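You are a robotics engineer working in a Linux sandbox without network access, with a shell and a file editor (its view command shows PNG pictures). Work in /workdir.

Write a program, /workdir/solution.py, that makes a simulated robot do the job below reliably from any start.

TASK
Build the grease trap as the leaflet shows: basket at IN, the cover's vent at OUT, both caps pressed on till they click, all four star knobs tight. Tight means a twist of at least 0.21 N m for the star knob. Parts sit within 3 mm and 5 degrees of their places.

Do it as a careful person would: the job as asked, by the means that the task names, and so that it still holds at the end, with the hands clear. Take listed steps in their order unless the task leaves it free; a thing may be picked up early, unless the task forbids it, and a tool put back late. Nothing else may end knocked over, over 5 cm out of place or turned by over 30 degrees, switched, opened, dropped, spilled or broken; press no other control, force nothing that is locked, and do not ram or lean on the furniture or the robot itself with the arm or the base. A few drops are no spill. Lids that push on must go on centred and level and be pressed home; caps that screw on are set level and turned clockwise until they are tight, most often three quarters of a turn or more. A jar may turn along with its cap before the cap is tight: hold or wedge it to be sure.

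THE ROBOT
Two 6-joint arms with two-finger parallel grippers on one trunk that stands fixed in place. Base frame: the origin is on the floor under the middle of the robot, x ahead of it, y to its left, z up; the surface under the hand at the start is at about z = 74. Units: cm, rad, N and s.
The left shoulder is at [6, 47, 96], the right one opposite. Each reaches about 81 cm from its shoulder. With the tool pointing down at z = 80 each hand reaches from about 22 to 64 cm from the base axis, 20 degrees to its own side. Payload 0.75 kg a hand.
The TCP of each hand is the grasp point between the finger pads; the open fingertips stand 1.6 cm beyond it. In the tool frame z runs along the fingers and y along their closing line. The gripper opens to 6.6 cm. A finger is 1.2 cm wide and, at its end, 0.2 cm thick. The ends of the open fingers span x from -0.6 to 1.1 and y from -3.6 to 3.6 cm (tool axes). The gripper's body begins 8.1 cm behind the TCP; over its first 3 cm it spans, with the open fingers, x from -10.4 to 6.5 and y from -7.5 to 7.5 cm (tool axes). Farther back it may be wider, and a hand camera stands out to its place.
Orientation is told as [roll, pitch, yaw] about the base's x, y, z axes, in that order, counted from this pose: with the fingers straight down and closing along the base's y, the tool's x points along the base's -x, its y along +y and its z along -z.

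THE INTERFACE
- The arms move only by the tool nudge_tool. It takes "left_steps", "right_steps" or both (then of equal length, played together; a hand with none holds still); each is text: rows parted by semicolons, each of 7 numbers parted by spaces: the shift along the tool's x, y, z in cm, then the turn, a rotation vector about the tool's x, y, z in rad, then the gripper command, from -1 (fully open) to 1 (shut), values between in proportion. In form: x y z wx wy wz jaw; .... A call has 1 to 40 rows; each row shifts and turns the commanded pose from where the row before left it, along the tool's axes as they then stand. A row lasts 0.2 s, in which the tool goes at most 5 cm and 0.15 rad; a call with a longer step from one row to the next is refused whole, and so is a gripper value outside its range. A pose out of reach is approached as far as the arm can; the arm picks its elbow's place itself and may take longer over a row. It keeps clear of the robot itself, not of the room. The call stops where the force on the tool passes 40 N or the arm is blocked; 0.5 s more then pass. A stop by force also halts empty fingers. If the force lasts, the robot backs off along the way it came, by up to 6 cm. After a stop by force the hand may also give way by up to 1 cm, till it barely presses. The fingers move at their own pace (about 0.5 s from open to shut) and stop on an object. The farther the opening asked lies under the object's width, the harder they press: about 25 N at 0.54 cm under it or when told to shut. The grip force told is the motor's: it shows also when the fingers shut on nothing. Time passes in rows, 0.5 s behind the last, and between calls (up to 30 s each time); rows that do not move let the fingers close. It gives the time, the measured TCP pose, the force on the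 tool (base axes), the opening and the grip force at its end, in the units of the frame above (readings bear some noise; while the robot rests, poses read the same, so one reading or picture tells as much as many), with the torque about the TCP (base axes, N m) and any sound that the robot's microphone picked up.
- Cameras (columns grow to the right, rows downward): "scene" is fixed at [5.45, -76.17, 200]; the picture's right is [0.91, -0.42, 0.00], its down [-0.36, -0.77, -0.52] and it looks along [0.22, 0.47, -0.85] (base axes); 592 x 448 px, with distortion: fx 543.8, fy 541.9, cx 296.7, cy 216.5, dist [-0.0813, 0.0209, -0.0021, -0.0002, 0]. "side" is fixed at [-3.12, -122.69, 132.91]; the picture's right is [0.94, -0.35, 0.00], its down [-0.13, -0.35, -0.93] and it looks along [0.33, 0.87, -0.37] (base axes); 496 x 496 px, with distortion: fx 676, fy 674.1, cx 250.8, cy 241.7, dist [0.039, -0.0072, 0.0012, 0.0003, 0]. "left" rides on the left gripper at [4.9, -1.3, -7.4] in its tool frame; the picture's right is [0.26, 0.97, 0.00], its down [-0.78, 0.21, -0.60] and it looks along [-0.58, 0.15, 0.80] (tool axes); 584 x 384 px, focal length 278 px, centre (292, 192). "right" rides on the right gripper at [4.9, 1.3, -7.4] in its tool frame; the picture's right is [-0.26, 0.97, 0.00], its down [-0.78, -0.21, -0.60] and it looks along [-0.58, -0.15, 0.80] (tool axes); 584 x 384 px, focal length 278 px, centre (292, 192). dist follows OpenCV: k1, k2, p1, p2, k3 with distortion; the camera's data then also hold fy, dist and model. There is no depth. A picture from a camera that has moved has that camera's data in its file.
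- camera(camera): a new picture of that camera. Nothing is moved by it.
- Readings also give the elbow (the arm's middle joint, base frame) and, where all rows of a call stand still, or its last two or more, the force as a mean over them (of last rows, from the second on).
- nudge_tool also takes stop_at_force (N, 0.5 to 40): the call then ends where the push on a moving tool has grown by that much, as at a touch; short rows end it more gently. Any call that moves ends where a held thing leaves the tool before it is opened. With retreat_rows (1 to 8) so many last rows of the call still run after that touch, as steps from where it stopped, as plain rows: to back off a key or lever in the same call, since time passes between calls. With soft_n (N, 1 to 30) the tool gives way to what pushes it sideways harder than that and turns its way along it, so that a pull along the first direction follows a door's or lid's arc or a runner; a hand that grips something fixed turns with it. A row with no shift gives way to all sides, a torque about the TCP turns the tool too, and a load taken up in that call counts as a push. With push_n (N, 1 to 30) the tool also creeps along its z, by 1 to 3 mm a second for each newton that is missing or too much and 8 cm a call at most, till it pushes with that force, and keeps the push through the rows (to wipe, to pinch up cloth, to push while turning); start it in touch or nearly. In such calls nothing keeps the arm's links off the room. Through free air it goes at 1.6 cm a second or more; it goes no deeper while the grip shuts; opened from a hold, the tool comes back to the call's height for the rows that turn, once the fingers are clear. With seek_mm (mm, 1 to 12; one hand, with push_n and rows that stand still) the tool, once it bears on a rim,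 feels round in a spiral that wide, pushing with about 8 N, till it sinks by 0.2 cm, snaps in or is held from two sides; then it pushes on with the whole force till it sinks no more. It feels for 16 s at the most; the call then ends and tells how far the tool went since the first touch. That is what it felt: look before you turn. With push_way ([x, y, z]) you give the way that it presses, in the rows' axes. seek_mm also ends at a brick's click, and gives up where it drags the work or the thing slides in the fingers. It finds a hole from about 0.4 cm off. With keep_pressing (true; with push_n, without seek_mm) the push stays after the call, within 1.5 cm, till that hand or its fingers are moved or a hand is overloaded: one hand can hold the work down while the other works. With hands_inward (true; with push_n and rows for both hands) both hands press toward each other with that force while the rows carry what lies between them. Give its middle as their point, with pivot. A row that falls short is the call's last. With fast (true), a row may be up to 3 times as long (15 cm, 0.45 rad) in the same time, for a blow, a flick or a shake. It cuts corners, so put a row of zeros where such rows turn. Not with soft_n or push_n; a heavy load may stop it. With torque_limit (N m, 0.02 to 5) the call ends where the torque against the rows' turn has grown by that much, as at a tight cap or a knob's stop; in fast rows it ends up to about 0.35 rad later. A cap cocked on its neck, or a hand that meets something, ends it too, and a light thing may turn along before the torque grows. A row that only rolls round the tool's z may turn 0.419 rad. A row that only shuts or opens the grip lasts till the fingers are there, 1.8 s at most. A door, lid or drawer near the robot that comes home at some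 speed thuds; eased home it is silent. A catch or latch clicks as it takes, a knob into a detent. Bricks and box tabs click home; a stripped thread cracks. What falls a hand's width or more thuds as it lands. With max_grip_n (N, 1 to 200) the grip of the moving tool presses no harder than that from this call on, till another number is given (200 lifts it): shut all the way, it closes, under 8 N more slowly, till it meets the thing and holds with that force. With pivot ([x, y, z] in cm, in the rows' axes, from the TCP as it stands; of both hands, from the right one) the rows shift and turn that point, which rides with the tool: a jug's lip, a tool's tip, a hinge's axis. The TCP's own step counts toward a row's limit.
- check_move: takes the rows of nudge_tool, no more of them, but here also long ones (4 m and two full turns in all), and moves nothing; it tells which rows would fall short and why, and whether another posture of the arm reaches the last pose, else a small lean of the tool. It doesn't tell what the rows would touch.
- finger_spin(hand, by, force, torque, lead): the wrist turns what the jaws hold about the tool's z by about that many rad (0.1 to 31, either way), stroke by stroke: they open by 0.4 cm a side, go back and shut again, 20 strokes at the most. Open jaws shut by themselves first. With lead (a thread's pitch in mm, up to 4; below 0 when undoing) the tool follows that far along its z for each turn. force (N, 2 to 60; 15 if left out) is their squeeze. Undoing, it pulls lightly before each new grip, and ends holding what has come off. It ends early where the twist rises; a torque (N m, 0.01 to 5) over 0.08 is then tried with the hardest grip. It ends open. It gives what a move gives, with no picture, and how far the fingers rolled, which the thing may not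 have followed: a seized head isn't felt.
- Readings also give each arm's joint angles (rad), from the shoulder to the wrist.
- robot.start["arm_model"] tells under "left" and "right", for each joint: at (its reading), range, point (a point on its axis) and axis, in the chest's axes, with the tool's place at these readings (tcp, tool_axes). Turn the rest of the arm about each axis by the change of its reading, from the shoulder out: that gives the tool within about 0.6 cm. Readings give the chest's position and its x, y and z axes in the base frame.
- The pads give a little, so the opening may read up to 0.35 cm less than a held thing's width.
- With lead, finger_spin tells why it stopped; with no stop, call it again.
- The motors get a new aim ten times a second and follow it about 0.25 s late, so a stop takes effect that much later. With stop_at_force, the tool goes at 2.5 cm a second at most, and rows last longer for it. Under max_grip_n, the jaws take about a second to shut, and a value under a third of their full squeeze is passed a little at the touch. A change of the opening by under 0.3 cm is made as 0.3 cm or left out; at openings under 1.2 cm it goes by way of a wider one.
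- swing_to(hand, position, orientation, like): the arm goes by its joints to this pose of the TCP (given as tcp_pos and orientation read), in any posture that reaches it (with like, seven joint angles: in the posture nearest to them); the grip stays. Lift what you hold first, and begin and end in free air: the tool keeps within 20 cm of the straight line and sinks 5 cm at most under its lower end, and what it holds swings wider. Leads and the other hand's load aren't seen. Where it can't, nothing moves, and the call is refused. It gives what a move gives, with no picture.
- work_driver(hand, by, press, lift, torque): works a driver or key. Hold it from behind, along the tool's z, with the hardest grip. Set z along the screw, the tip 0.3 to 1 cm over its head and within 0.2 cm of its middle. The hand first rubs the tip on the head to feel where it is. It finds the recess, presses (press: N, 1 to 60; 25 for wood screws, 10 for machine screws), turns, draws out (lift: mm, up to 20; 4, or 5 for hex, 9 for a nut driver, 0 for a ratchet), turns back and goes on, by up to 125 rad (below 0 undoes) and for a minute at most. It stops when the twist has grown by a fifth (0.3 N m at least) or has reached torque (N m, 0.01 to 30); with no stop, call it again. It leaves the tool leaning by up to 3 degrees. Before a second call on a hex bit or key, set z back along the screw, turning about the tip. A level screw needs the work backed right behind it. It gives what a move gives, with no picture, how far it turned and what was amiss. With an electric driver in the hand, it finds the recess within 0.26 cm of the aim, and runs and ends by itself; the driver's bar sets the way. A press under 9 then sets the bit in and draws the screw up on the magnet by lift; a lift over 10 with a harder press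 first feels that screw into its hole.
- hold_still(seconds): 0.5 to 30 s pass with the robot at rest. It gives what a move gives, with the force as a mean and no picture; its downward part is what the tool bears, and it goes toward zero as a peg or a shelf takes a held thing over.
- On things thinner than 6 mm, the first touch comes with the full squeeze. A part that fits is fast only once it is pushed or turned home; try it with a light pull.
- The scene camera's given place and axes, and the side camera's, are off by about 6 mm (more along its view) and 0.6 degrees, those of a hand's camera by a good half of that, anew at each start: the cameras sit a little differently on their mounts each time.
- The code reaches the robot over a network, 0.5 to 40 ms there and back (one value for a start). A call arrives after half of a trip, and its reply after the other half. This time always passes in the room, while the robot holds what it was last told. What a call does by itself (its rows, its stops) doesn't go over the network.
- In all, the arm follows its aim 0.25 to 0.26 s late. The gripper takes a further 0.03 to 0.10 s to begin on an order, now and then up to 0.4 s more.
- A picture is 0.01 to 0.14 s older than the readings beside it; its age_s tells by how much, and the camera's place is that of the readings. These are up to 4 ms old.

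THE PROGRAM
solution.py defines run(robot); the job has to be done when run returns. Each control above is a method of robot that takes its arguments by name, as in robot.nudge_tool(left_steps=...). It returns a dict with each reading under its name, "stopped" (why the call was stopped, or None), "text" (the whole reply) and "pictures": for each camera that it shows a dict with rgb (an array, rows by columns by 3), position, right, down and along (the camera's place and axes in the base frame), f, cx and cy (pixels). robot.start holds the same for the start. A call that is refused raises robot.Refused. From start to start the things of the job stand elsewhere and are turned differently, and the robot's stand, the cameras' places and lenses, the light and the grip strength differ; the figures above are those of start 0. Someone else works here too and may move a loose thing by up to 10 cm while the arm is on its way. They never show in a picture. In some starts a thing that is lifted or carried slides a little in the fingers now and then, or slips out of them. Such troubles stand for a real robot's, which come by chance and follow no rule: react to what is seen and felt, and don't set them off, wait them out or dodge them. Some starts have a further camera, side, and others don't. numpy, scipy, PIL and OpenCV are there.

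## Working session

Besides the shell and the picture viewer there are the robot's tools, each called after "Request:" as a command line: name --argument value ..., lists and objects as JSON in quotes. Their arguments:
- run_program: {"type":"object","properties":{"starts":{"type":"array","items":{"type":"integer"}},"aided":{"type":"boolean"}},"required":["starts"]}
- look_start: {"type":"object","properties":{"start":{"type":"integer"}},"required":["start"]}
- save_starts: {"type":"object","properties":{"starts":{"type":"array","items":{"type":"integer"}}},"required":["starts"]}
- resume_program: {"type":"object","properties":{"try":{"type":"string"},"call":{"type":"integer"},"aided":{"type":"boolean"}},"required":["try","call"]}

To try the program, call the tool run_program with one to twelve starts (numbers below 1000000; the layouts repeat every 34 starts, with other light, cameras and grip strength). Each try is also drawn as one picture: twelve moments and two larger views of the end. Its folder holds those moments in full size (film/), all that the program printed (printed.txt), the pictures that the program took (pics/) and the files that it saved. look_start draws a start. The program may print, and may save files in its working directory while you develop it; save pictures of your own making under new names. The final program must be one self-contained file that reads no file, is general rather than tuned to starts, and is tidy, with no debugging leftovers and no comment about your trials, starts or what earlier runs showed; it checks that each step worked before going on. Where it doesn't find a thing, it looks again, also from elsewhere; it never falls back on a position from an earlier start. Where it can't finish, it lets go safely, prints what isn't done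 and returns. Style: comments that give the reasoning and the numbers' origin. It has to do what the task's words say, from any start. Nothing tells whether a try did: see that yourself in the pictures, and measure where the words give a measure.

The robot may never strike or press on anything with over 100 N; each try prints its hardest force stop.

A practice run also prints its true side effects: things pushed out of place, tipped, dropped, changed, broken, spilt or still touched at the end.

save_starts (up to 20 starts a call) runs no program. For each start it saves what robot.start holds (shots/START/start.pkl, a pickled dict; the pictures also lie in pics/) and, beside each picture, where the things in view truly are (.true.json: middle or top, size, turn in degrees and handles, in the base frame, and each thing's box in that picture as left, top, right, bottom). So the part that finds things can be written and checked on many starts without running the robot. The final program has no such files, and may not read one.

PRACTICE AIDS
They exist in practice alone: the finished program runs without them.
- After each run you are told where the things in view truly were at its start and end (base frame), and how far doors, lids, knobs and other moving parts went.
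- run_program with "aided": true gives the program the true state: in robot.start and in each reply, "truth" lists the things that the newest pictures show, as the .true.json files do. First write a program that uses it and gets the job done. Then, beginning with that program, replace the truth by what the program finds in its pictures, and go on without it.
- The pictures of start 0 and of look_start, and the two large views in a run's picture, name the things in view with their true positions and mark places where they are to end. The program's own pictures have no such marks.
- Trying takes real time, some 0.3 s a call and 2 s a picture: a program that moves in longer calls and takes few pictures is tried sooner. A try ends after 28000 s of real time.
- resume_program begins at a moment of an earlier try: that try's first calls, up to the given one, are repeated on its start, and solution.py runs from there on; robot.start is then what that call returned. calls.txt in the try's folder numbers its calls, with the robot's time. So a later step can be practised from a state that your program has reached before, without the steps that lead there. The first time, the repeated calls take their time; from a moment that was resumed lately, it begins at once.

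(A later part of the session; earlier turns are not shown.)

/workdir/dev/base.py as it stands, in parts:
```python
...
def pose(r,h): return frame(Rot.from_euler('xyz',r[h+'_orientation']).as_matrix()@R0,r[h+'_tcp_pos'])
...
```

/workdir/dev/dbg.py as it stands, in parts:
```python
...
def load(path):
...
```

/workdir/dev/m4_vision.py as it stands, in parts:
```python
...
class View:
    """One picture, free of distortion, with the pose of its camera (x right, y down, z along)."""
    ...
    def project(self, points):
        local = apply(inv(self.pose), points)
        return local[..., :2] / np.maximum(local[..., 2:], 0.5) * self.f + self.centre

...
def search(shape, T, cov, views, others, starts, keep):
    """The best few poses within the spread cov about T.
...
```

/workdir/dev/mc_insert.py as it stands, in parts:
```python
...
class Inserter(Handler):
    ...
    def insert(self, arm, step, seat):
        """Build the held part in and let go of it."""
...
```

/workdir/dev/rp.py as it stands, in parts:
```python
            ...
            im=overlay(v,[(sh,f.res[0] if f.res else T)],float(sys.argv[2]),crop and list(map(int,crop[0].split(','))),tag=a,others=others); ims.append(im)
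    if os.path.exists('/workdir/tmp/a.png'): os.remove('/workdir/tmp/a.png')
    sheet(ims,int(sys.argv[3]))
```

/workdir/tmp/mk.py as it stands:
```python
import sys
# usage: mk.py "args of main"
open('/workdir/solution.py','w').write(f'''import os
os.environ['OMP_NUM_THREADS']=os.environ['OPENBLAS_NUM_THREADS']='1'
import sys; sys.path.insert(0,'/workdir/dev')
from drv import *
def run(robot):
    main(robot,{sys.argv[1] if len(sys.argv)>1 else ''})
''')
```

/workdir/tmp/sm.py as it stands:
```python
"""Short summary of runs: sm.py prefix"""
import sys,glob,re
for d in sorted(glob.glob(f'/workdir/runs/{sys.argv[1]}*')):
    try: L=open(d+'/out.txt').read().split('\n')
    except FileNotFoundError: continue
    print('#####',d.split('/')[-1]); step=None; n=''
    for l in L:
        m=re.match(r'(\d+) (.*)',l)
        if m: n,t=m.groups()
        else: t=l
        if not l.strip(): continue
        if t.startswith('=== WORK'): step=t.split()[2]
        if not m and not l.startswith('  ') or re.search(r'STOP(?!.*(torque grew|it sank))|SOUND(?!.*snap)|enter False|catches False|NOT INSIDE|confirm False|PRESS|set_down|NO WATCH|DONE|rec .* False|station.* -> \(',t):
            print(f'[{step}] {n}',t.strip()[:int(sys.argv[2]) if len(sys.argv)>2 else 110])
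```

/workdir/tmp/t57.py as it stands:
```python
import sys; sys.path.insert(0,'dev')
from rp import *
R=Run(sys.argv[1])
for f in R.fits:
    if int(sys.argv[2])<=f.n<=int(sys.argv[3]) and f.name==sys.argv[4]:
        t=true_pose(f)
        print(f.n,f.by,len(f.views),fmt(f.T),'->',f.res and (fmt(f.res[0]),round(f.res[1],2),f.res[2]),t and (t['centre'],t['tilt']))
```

View /workdir/runs/040_start166/film.png

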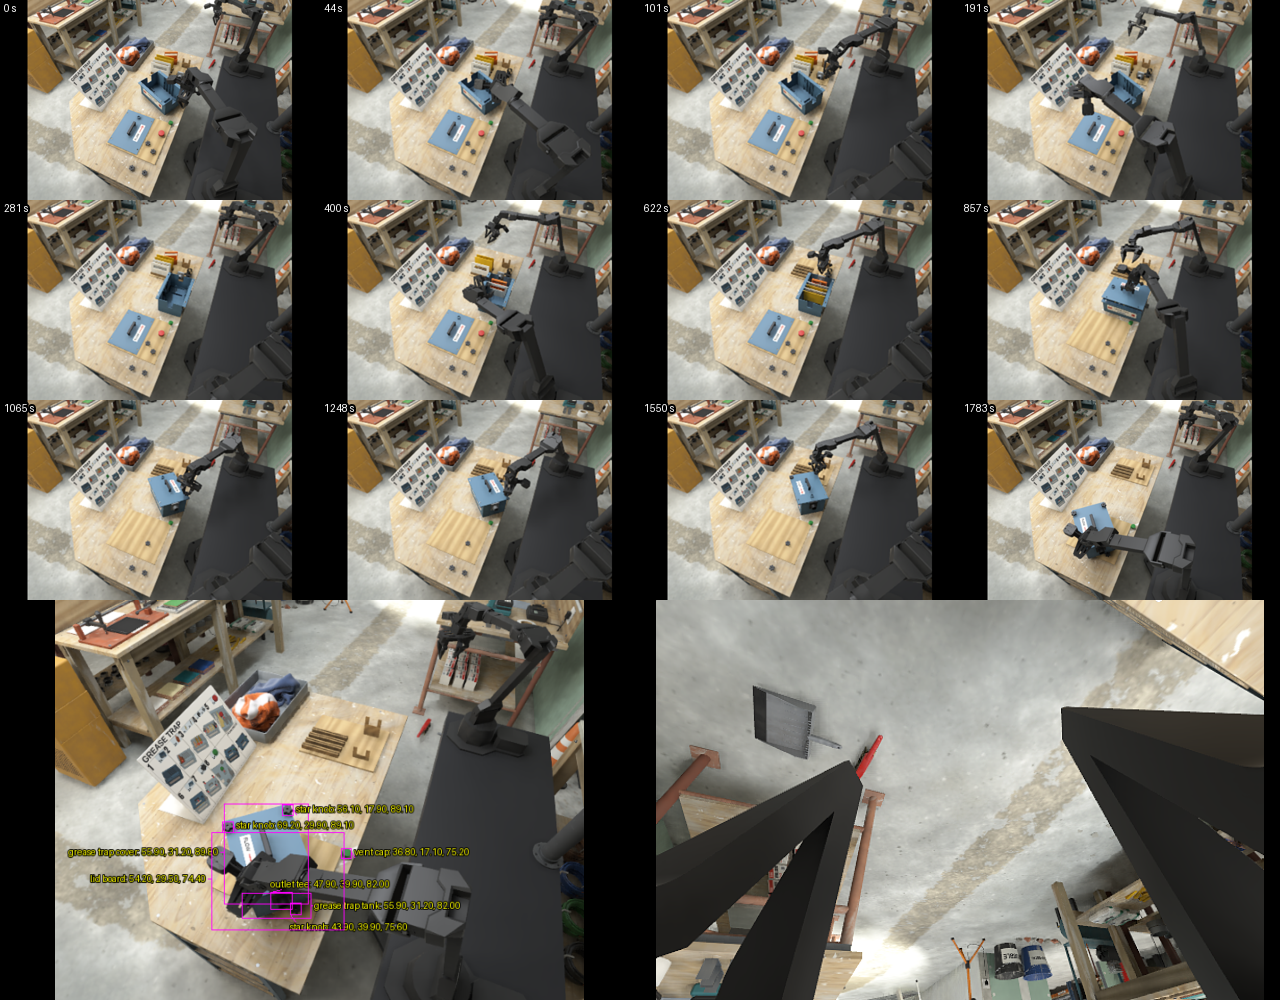

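```bash
cd /workdir && ls runs/040_start166/film; ls runs/040_start166/pics/*.png | wc -l; ls runs/040_start166/pics/*.png | xargs -n1 basename | sort -n | tail -42 | tr '\n' ' '; tail -5 runs/040_start166/calls.txt
```

```text
00_0s.png
01_44s.png
02_101s.png
03_191s.png
04_281s.png
05_400s.png
06_622s.png
07_857s.png
08_1065s.png
09_1248s.png
10_1550s.png
11_1783s.png
274
809_right.png 812_left.png 814_left.png 816_left.png 820_left.png 822_right.png 824_left.png 825_right.png 826_left.png 827_right.png 829_left.png 830_right.png 833_left.png 834_right.png 836_left.png 837_right.png 839_left.png 840_right.png 843_left.png 844_right.png 847_left.png 848_right.png 851_left.png 852_right.png 855_left.png 856_right.png 859_left.png 860_right.png 862_left.png 863_right.png 866_left.png 867_right.png 870_left.png 871_right.png 874_left.png 875_left.png 878_left.png 881_left.png 884_left.png 887_left.png 890_left.png 893_left.png 834 1771.3 s nudge_tool
835 1771.4 s camera
836 1773.9 s nudge_tool
837 1775.8 s nudge_tool
838 1782.7 s nudge_tool
```

```bash
cd /workdir && cat > tmp/pv.py <<'EOF'
import sys,glob,cv2,os,numpy as np
# pv.py run scale cols n[:x0,y0,x1,y1] ...
d=sorted(glob.glob('/workdir/runs/'+sys.argv[1]+'*'))[0]; s=float(sys.argv[2]); c=int(sys.argv[3]); ims=[]
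for a in sys.argv[4:]:
    n,*crop=a.split(':'); p=glob.glob(f'{d}/pics/{int(n):03d}_*.png')[0]; im=cv2.imread(p)
    if crop: x0,y0,x1,y1=map(int,crop[0].split(',')); im=im[y0:y1,x0:x1]
    im=cv2.resize(im,None,fx=s,fy=s,interpolation=cv2.INTER_CUBIC); cv2.putText(im,os.path.basename(p)[:-4],(3,14),0,0.5,(0,0,255),1); ims.append(im)
h=max(i.shape[0] for i in ims); w=max(i.shape[1] for i in ims); out=np.zeros((h*((len(ims)-1)//c+1),w*c,3),np.uint8)
for k,i in enumerate(ims): out[k//c*h:k//c*h+i.shape[0],k%c*w:k%c*w+i.shape[1]]=i
cv2.imwrite('/workdir/tmp/a.png',out)
EOF
python tmp/pv.py 040_start166 0.75 3 820 824 825 862 866 867 870 871 874; sed -n 806,830p runs/040_start166/calls.txt | awk '{printf "%s:%s:%s ",$1,$2,substr($4,1,1)}'
```

```text
806:1724.5:n 807:1727.1:n 808:1727.1:c 809:1727.1:c 810:1729.1:n 811:1731.9:n 812:1731.9:c 813:1732.0:c 814:1740.7:n 815:1742.0:n 816:1742.0:c 817:1743.1:c 818:1745.7:n 819:1749.4:n 820:1749.4:c 821:1752.0:n 822:1753.8:n 823:1753.8:c 824:1756.3:n 825:1758.1:n 826:1758.1:c 827:1760.7:n 828:1762.4:n 829:1762.4:c 830:1765.0:n 
```

View /workdir/tmp/a.png

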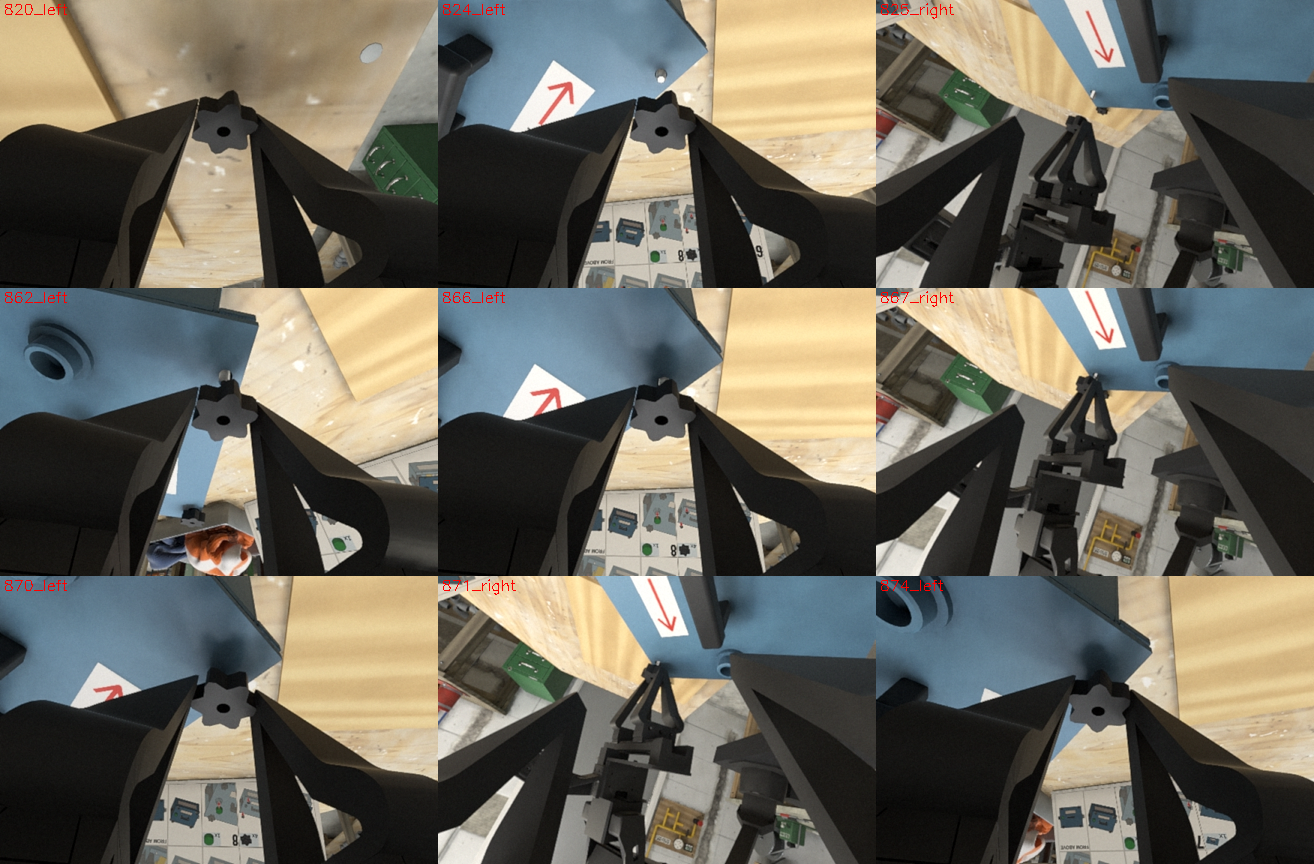

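```bash
cd /workdir && L=$(ls runs/040_start167/pics/*.png | xargs -n1 basename | sort -n | tail -34 | tr '\n' ' '); echo $L; cp runs/040_start167/film.png tmp/b.png; python -c "
import cv2; im=cv2.imread('/workdir/tmp/b.png'); cv2.imwrite('/workdir/tmp/b.png',im[400:])"
```

```text
1101_right.png 1103_left.png 1104_right.png 1105_left.png 1106_right.png 1109_left.png 1110_right.png 1113_left.png 1114_right.png 1117_left.png 1118_right.png 1121_left.png 1122_right.png 1123_left.png 1127_left.png 1128_left.png 1131_right.png 1133_right.png 1134_left.png 1137_right.png 1139_left.png 1140_right.png 1141_left.png 1142_right.png 1144_left.png 1145_right.png 1148_left.png 1149_right.png 1152_left.png 1153_right.png 1154_left.png 1158_left.png 1159_left.png 1162_left.png
```

View /workdir/tmp/b.png

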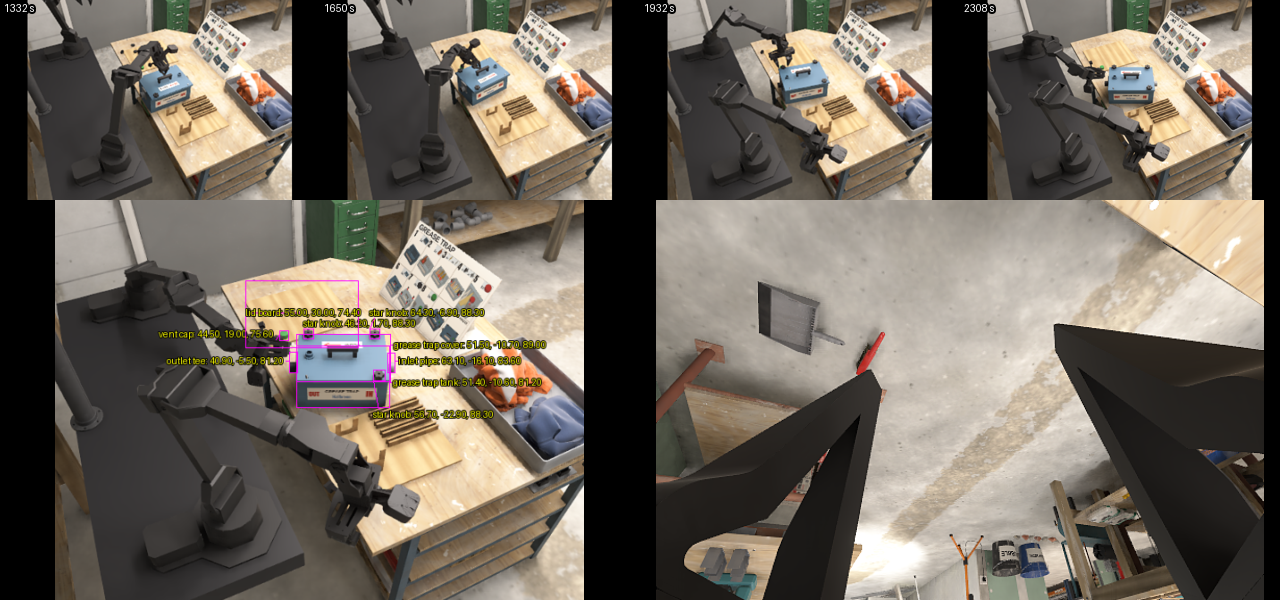

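```bash
cd /workdir && L=$(ls runs/040_start167/pics/*.png | xargs -n1 basename | sort -n | tail -74 | head -42| tr '\n' ' '); echo $L; python tmp/pv.py 040_start167 0.56 4 1103 1104 1121 1122 1123 1127 1128 1131 1133 1137 1139 1140 1152 1153 1154 1162
```

```text
1024_left.png 1025_right.png 1026_left.png 1027_right.png 1029_left.png 1030_right.png 1033_left.png 1034_right.png 1037_left.png 1038_right.png 1041_left.png 1042_right.png 1045_left.png 1046_right.png 1049_left.png 1050_right.png 1053_left.png 1054_right.png 1057_left.png 1058_right.png 1061_left.png 1062_right.png 1065_left.png 1066_right.png 1070_left.png 1071_right.png 1074_left.png 1075_right.png 1078_left.png 1079_right.png 1081_left.png 1082_right.png 1086_left.png 1087_right.png 1088_left.png 1092_left.png 1093_left.png 1096_right.png 1098_right.png 1099_left.png 1101_right.png 1103_left.png
```

View /workdir/tmp/a.png

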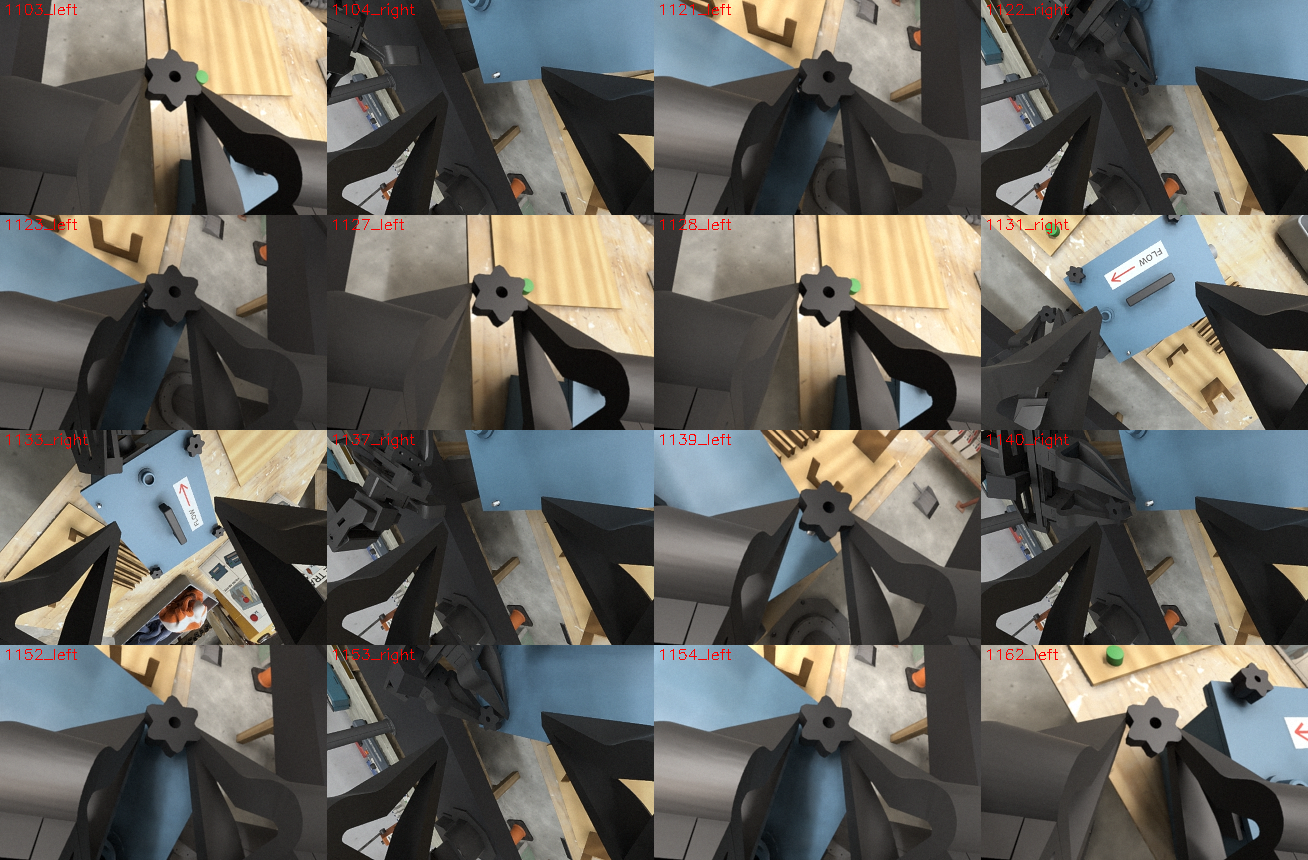

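```bash
cd /workdir && python - <<'EOF'
import glob,re,collections
S=collections.defaultdict(list)
for d in sorted(glob.glob('runs/03[4-9]*')):
    on=False;cur=None
    for l in open(d+'/out.txt'):
        if '=== WORK' in l: on='star knob' in l
        m=re.search(r'insert (\w+) lean (\d+)',l)
        if m and on: cur=[int(m[2]),0,m[1]]
        if cur and ' sight ' in l: cur[1]+=1
        if cur and ('release' in l or 'RECOVER' in l): S[round(cur[0]/7.5)*7.5].append(str(cur[1]-3)+('!' if 'RECOVER' in l else '')); cur=None
for k in sorted(S): print(k,' '.join(S[k]))
EOF
python tmp/mk.py ""
```

```text
0.0 1 1 1 2 1 17 1 2 1 1 3 1 2 1 4 1 3 5 2 3 1 8 3 2 3 1 1 1 1 1 1 2 2 2
7.5 9 3 1 3 3 1 3 3 1 3 7 2 1 3 3 2
15.0 1
22.5 3 3 2 2 2
30.0 2
```

Request:
run_program --starts '[167,164]' --aided true

```text
start 167: the program ran to its end; ended at 2488 s after 1161 calls; force stops 0; side effects: none; picture: runs/041_start167/film.png
truly, at the start (base frame, cm): grease trap tank middle [54.2, -5.2, 81.2], turned -86.0 degrees; strainer basket middle [72.5, -42.8, 80.5], turned 149.0 degrees; weir plate middle [61.3, -23.1, 80.9], turned -89.0 degrees; scum plate middle [61.4, -30.3, 80.9], turned -89.0 degrees; weir plate middle [61.3, -26.7, 80.9], turned -89.0 degrees; scum plate middle [61.4, -33.9, 80.9], turned -89.0 degrees; inlet pipe middle [44.8, -25.8, 79.2], turned -89.0 degrees; outlet tee middle [45.1, -55.0, 76.3], turned -42.0 degrees; grease trap cover middle [69.0, 27.9, 76.8], turned 107.0 degrees; rodding cap middle [40.5, 25.3, 75.9], turned 76.0 degrees; star knob middle [48.3, 47.0, 74.8], turned 42.0 degrees; star knob middle [38.3, 42.0, 75.2], turned -96.0 degrees; star knob middle [46.9, 37.7, 75.6], turned 106.0 degrees;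 star knob middle [40.1, 36.4, 75.6], turned 50.0 degrees; vent cap middle [44.5, 19.0, 75.6], turned 180.0 degrees; lid board middle [55.0, 30.0, 74.4], turned -90.0 degrees
truly, at the end (base frame, cm): grease trap tank middle [45.9, -2.3, 81.2], turned 110.0 degrees; strainer basket middle [49.0, -10.4, 80.3], turned 110.0 degrees; weir plate middle [47.4, -6.1, 80.5], turned -70.0 degrees; scum plate middle [44.2, 2.1, 80.5], turned -70.0 degrees; weir plate middle [45.3, -0.6, 80.5], turned -70.0 degrees; scum plate middle [46.3, -3.4, 80.5], turned -70.0 degrees; inlet pipe middle [50.4, -14.4, 83.6], turned -70.0 degrees; outlet tee middle [41.8, 8.6, 81.2], turned 110.0 degrees; grease trap cover middle [45.8, -2.3, 89.0], turned 110.0 degrees; rodding cap middle [42.6, 6.6, 85.4], turned 48.0 degrees; star knob middle [41.0, -14.8, 88.3], turned 170.0 degrees; star knob middle [34.1, 4.0, 88.3], turned -77.0 degrees; star knob middle [50.8, 10.1, 88.3], turned 8.0 degrees; star knob middle [57.7, -8.7, 88.3], turned -169.0 degrees; vent cap middle [42.5, 6.7, 88.7], turned -42.0 degrees

start 164: the program ran to its end; ended at 1076 s after 496 calls; force stops 0; side effects: none; picture: runs/041_start164/film.png
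truly, at the start (base frame, cm): grease trap tank middle [46.0, -9.1, 81.2], turned 82.0 degrees; strainer basket middle [56.8, -47.1, 80.7], turned -139.0 degrees; weir plate middle [52.5, -28.4, 80.9], turned -90.0 degrees; scum plate middle [52.5, -35.6, 80.9], turned -90.0 degrees; weir plate middle [52.5, -32.0, 80.9], turned -90.0 degrees; scum plate middle [52.5, -39.2, 80.9], turned -90.0 degrees; inlet pipe middle [36.0, -30.9, 79.2], turned -90.0 degrees; outlet tee middle [40.1, -52.7, 77.1], turned -41.0 degrees; grease trap cover middle [50.5, 25.0, 76.8], turned -90.0 degrees; rodding cap middle [26.6, 19.1, 75.8], turned 91.0 degrees; star knob middle [45.1, 43.6, 74.8], turned 27.0 degrees; star knob middle [31.9, 37.9, 75.6], turned -120.0 degrees; star knob middle [37.5, 29.4, 75.6], turned 180.0 degrees; star knob middle [31.3, 29.4, 75.6], turned 180.0 degrees; vent cap middle [34.5, 14.0, 75.6], turned 180.0 degrees; lid board middle [45.0, 25.0, 74.4], turned -90.0 degrees
truly, at the end (base frame, cm): grease trap tank middle [34.4, -3.2, 81.2], turned -89.0 degrees; strainer basket middle [34.2, 5.3, 80.3], turned 90.0 degrees; weir plate middle [34.4, 0.8, 80.5], turned 92.0 degrees; scum plate middle [34.4, -7.9, 80.5], turned -89.0 degrees; weir plate middle [34.4, -5.0, 80.5], turned 91.0 degrees; scum plate middle [34.3, -2.2, 80.5], turned 91.0 degrees; inlet pipe middle [34.1, 9.7, 83.6], turned 92.0 degrees; outlet tee middle [34.6, -15.0, 81.2], turned -89.0 degrees; grease trap cover middle [50.4, 25.3, 76.8], turned -91.0 degrees; rodding cap middle [26.6, 19.1, 75.8], turned 91.0 degrees; star knob middle [45.1, 43.6, 74.8], turned 27.0 degrees; star knob middle [32.1, 38.7, 75.6], turned -121.0 degrees; star knob middle [37.5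, 30.0, 75.6], turned 179.0 degrees; star knob middle [35.5, 21.2, 75.6], turned 179.0 degrees; vent cap middle [34.2, 14.7, 75.6], turned 179.0 degrees; lid board middle [44.9, 25.5, 74.4], turned -91.0 degrees
```

```bash
cd /workdir && python tmp/sm.py 041 120 | cut -c1-130; grep -a "rec rodding" runs/041_start164/out.txt | cut -c1-120 | head -8; grep -a "insert.*lean" runs/041_start167/out.txt | tr '\n' ';' | cut -c1-500; export OMP_NUM_THREADS=1; python tmp/t57.py 041_start164 380 440 "rodding cap" | awk '!s[$1$2]++' | head -12 | cut -c1-150
```

```text
##### 041_start164
[0] 56 station (46.4,-9.3,82) -> (34.5,-3.5,90)
[7] 325 station (34.3,-3.6,91) -> (34.5,-3.5,-90)
[7] 389 rodding cap: the fingers missed the rodding cap: they stand 0.0 cm apart
[7] 402 rodding cap: the rodding cap is no longer where it was
[7] 423 rodding cap: the fingers missed the rodding cap: they stand 0.0 cm apart
[7] 437 rodding cap: the rodding cap is no longer where it was
[7] 458 rodding cap: the fingers missed the rodding cap: they stand 0.0 cm apart
[7] 472 rodding cap: the rodding cap is no longer where it was
[7] 493 rodding cap: the fingers missed the rodding cap: they stand 0.0 cm apart
[7] 496 m1_geom.Setback: 7 tries were in vain
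##### 041_start167
[0] 60 station (53.7,-5.6,-87) -> (42.0,-6.5,90)
[6] 325 set_down (43.14 -36.23 76.38 y-132.3 t58.0)
[6] 326 STOP nudge_tool stopped in row 4 (right hand): the held thing left the tool; the commanded pose is now the measured one
[6] 326 outlet tee: the right arm was stopped: stopped in row 4 (right hand): the held thing left the tool; the commanded pose i
[6] 349 set_down (43.14 -36.23 76.38 y-132.3 t58.0)
[9] 459 station (42.3,-7.0,90) -> (49.5,-2.0,-50)
[9] 540 station (49.3,-1.8,-46) -> (49.5,-2.0,-40)
[11] 776 station (49.6,-2.5,-43) -> (49.5,-2.0,160)
[12] 948 station (49.5,-2.4,167) -> (46.5,-3.5,110)
[12] 1009 catches False (-0.03 0.16 0.94 y-33.7 t3.6) [ 8.5 -8.7 -8.2] drift [0.14 0.26]
[12] 1027 catches False (0.27 -0.16 1.75 y-33.9 t0.7) [-0.3 -0.7 -4. ] drift [-0.04  0.37]
[13] 1161 DONE 2487.6
325  rec rodding cap True (28.30 18.96 75.73 y-90.8 t91.5) E[ 0.55 -0.12 -0.1 ] Y91 T93
402  rec rodding cap True (28.26 19.05 75.76 y-90.1 t91.0) E[ 0.51 -0.05 -0.06] Y91 T93
414  rec rodding cap True (28.26 19.06 75.74 y-90.2 t91.0) E[ 0.51 -0.04 -0.08] Y91 T93
437  rec rodding cap True (28.29 19.08 75.86 y-89.8 t91.9) E[ 0.54 -0.02  0.02] Y91 T93
449  rec rodding cap True (28.26 19.04 75.75 y-90.1 t91.5) E[ 0.51 -0.06 -0.08] Y91 T93
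472  rec rodding cap True (28.26 19.04 75.75 y-90.1 t91.4) E[ 0.51 -0.06 -0.08] Y91 T93
484  rec rodding cap True (28.28 19.04 75.77 y-90.2 t91.4) E[ 0.53 -0.06 -0.06] Y91 T93
121  insert right lean 35;155  insert right lean 15;191  insert right lean 1;225  insert right lean 8;256  insert right lean 8;289  insert right lean 1;367  insert right lean 30;401  insert left lean 8;436  insert left lean 31;504  insert left lean 8;649  insert left lean 8;825  insert left lean 1;980  insert left lean 38;1137  insert left lean 7;
383 take 1 (28.30 18.96 75.73 y-90.8 t91.5) -> ('(28.23 18.91 75.73 y-90.1 t91.6)', np.float64(0.52), 67) ([26.6, 19.1, 75.8], 93)
402 recognise 2 (28.23 18.91 75.73 y-90.1 t91.6) -> ('(28.27 19.05 75.78 y-90.1 t91.6)', np.float64(0.54), 201) ([26.6, 19.1, 75.8], 93)
404 take 1 (28.26 19.05 75.76 y-90.1 t91.0) -> ('(28.23 19.12 75.75 y-90.2 t91.0)', np.float64(0.02), 29) ([26.6, 19.1, 75.8], 93)
414 recognise 2 (28.26 19.05 75.76 y-90.1 t91.0) -> ('(28.26 19.06 75.74 y-90.2 t91.0)', np.float64(0.59), 219) ([26.6, 19.1, 75.8], 93)
417 take 1 (28.26 19.06 75.74 y-90.2 t91.0) -> ('(28.30 18.98 75.71 y-90.4 t91.4)', np.float64(0.67), 84) ([26.6, 19.1, 75.8], 93)
437 recognise 2 (28.30 18.98 75.71 y-90.4 t91.4) -> ('(28.29 19.08 75.84 y-90.1 t91.7)', np.float64(0.57), 165) ([26.6, 19.1, 75.8], 93)
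439 take 1 (28.29 19.08 75.86 y-89.8 t91.9) -> ('(28.28 19.17 75.86 y-90.0 t91.9)', np.float64(0.01), 59) ([26.6, 19.1, 75.8], 93)
```

```bash
cd /workdir && export OMP_NUM_THREADS=1; python dev/rp.py 041_start164 0.75 3 383 404 417 414 > /dev/null; awk '{n=$1+0; if(n>0) c=n; if(c>=380&&c<=424) print}' runs/041_start164/out.txt | grep -v "CK " | cut -c1-130
```

```text
389   ease [ 7.1 -0.7  5.9] (32.25 27.50 82.67 y47.0 t133.9)
rodding cap: the fingers missed the rodding cap: they stand 0.0 cm apart
392  RECOVER False
397  rec tank True (34.79 -3.37 74.30 y-89.0 t0.1) E[ 0.39 -0.17  0.2 ] Y-89 T0
397 === WORK 7 rodding cap
402  rec rodding cap True (28.26 19.05 75.76 y-90.1 t91.0) E[ 0.51 -0.05 -0.06] Y91 T93
402  station (34.8,-3.4,-89) -> None
402  take left rodding cap 4
rodding cap: the rodding cap is no longer where it was
404  RECOVER True
409  rec tank True (34.77 -3.35 74.30 y-89.0 t0.2) E[ 0.38 -0.13  0.2 ] Y-89 T0
409 === WORK 7 rodding cap
414  rec rodding cap True (28.26 19.06 75.74 y-90.2 t91.0) E[ 0.51 -0.04 -0.08] Y91 T93
414  station (34.8,-3.3,-89) -> None
414  take left rodding cap 3
423   ease [ 0.2 -0.8  1.5] (22.94 18.83 84.58 y-0.0 t132.8)
rodding cap: the fingers missed the rodding cap: they stand 0.0 cm apart
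```

View /workdir/tmp/a.png

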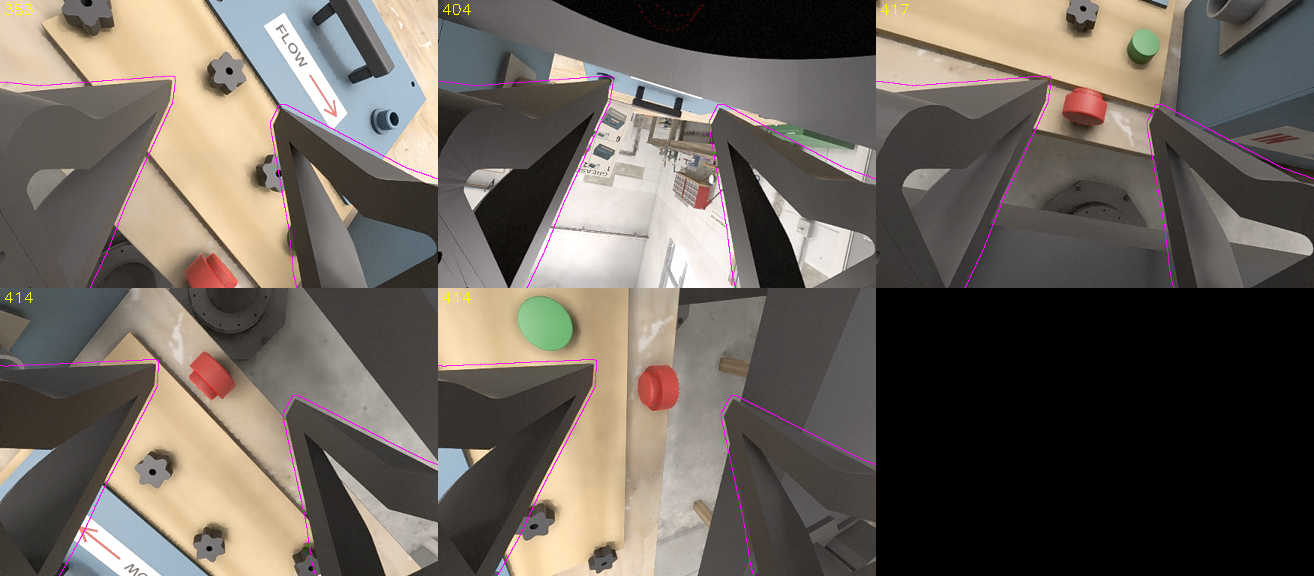

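```bash
cd /workdir && cat > tmp/t72.py <<'EOF'
import sys; sys.path.insert(0,'/workdir/dev')
from rp import *
ims=[]
for cam in ('scene','side'):
    p=f'/workdir/runs/041_start164/pics/000_{cam}.png'
    if not os.path.exists(p): p=f'/workdir/start0/pics/000_{cam}.png'
    d=json.load(open(p[:-4]+'.json')); d['rgb']=cv2.imread(p)[:,:,::-1]; v=View(d); print(p,v.pose[:3,3])
    im=np.ascontiguousarray(np.clip(255*(v.rgb/255)**0.6,0,255).astype(np.uint8)[:,:,::-1]); s=1.4; im=cv2.resize(im,None,fx=s,fy=s)
    x,z,y=map(float,sys.argv[1:4])
    P=v.project(np.array([(-20,-y,z),(x,-y,z),(x,y,z),(-20,y,z)]))*s
    cv2.polylines(im,[P.astype(np.int32)],False,(0,0,255),1)
    for q in v.project(np.array([(6,47,z),(6,-47,z),(6,47,96),(6,-47,96)]))*s: cv2.circle(im,q.astype(int).tolist(),3,(0,255,0),1)
    ims.append(im)
h=max(i.shape[0] for i in ims); cv2.imwrite('/workdir/tmp/a.png',np.hstack([np.pad(i,((0,h-i.shape[0]),(0,0),(0,0))) for i in ims]))
EOF
python tmp/t72.py 18 83.3 60
```

```text
/workdir/runs/041_start164/pics/000_scene.png [ 23.58  54.19 172.29]
/workdir/runs/041_start164/pics/000_side.png [  13.49 -102.03  109.19]
```

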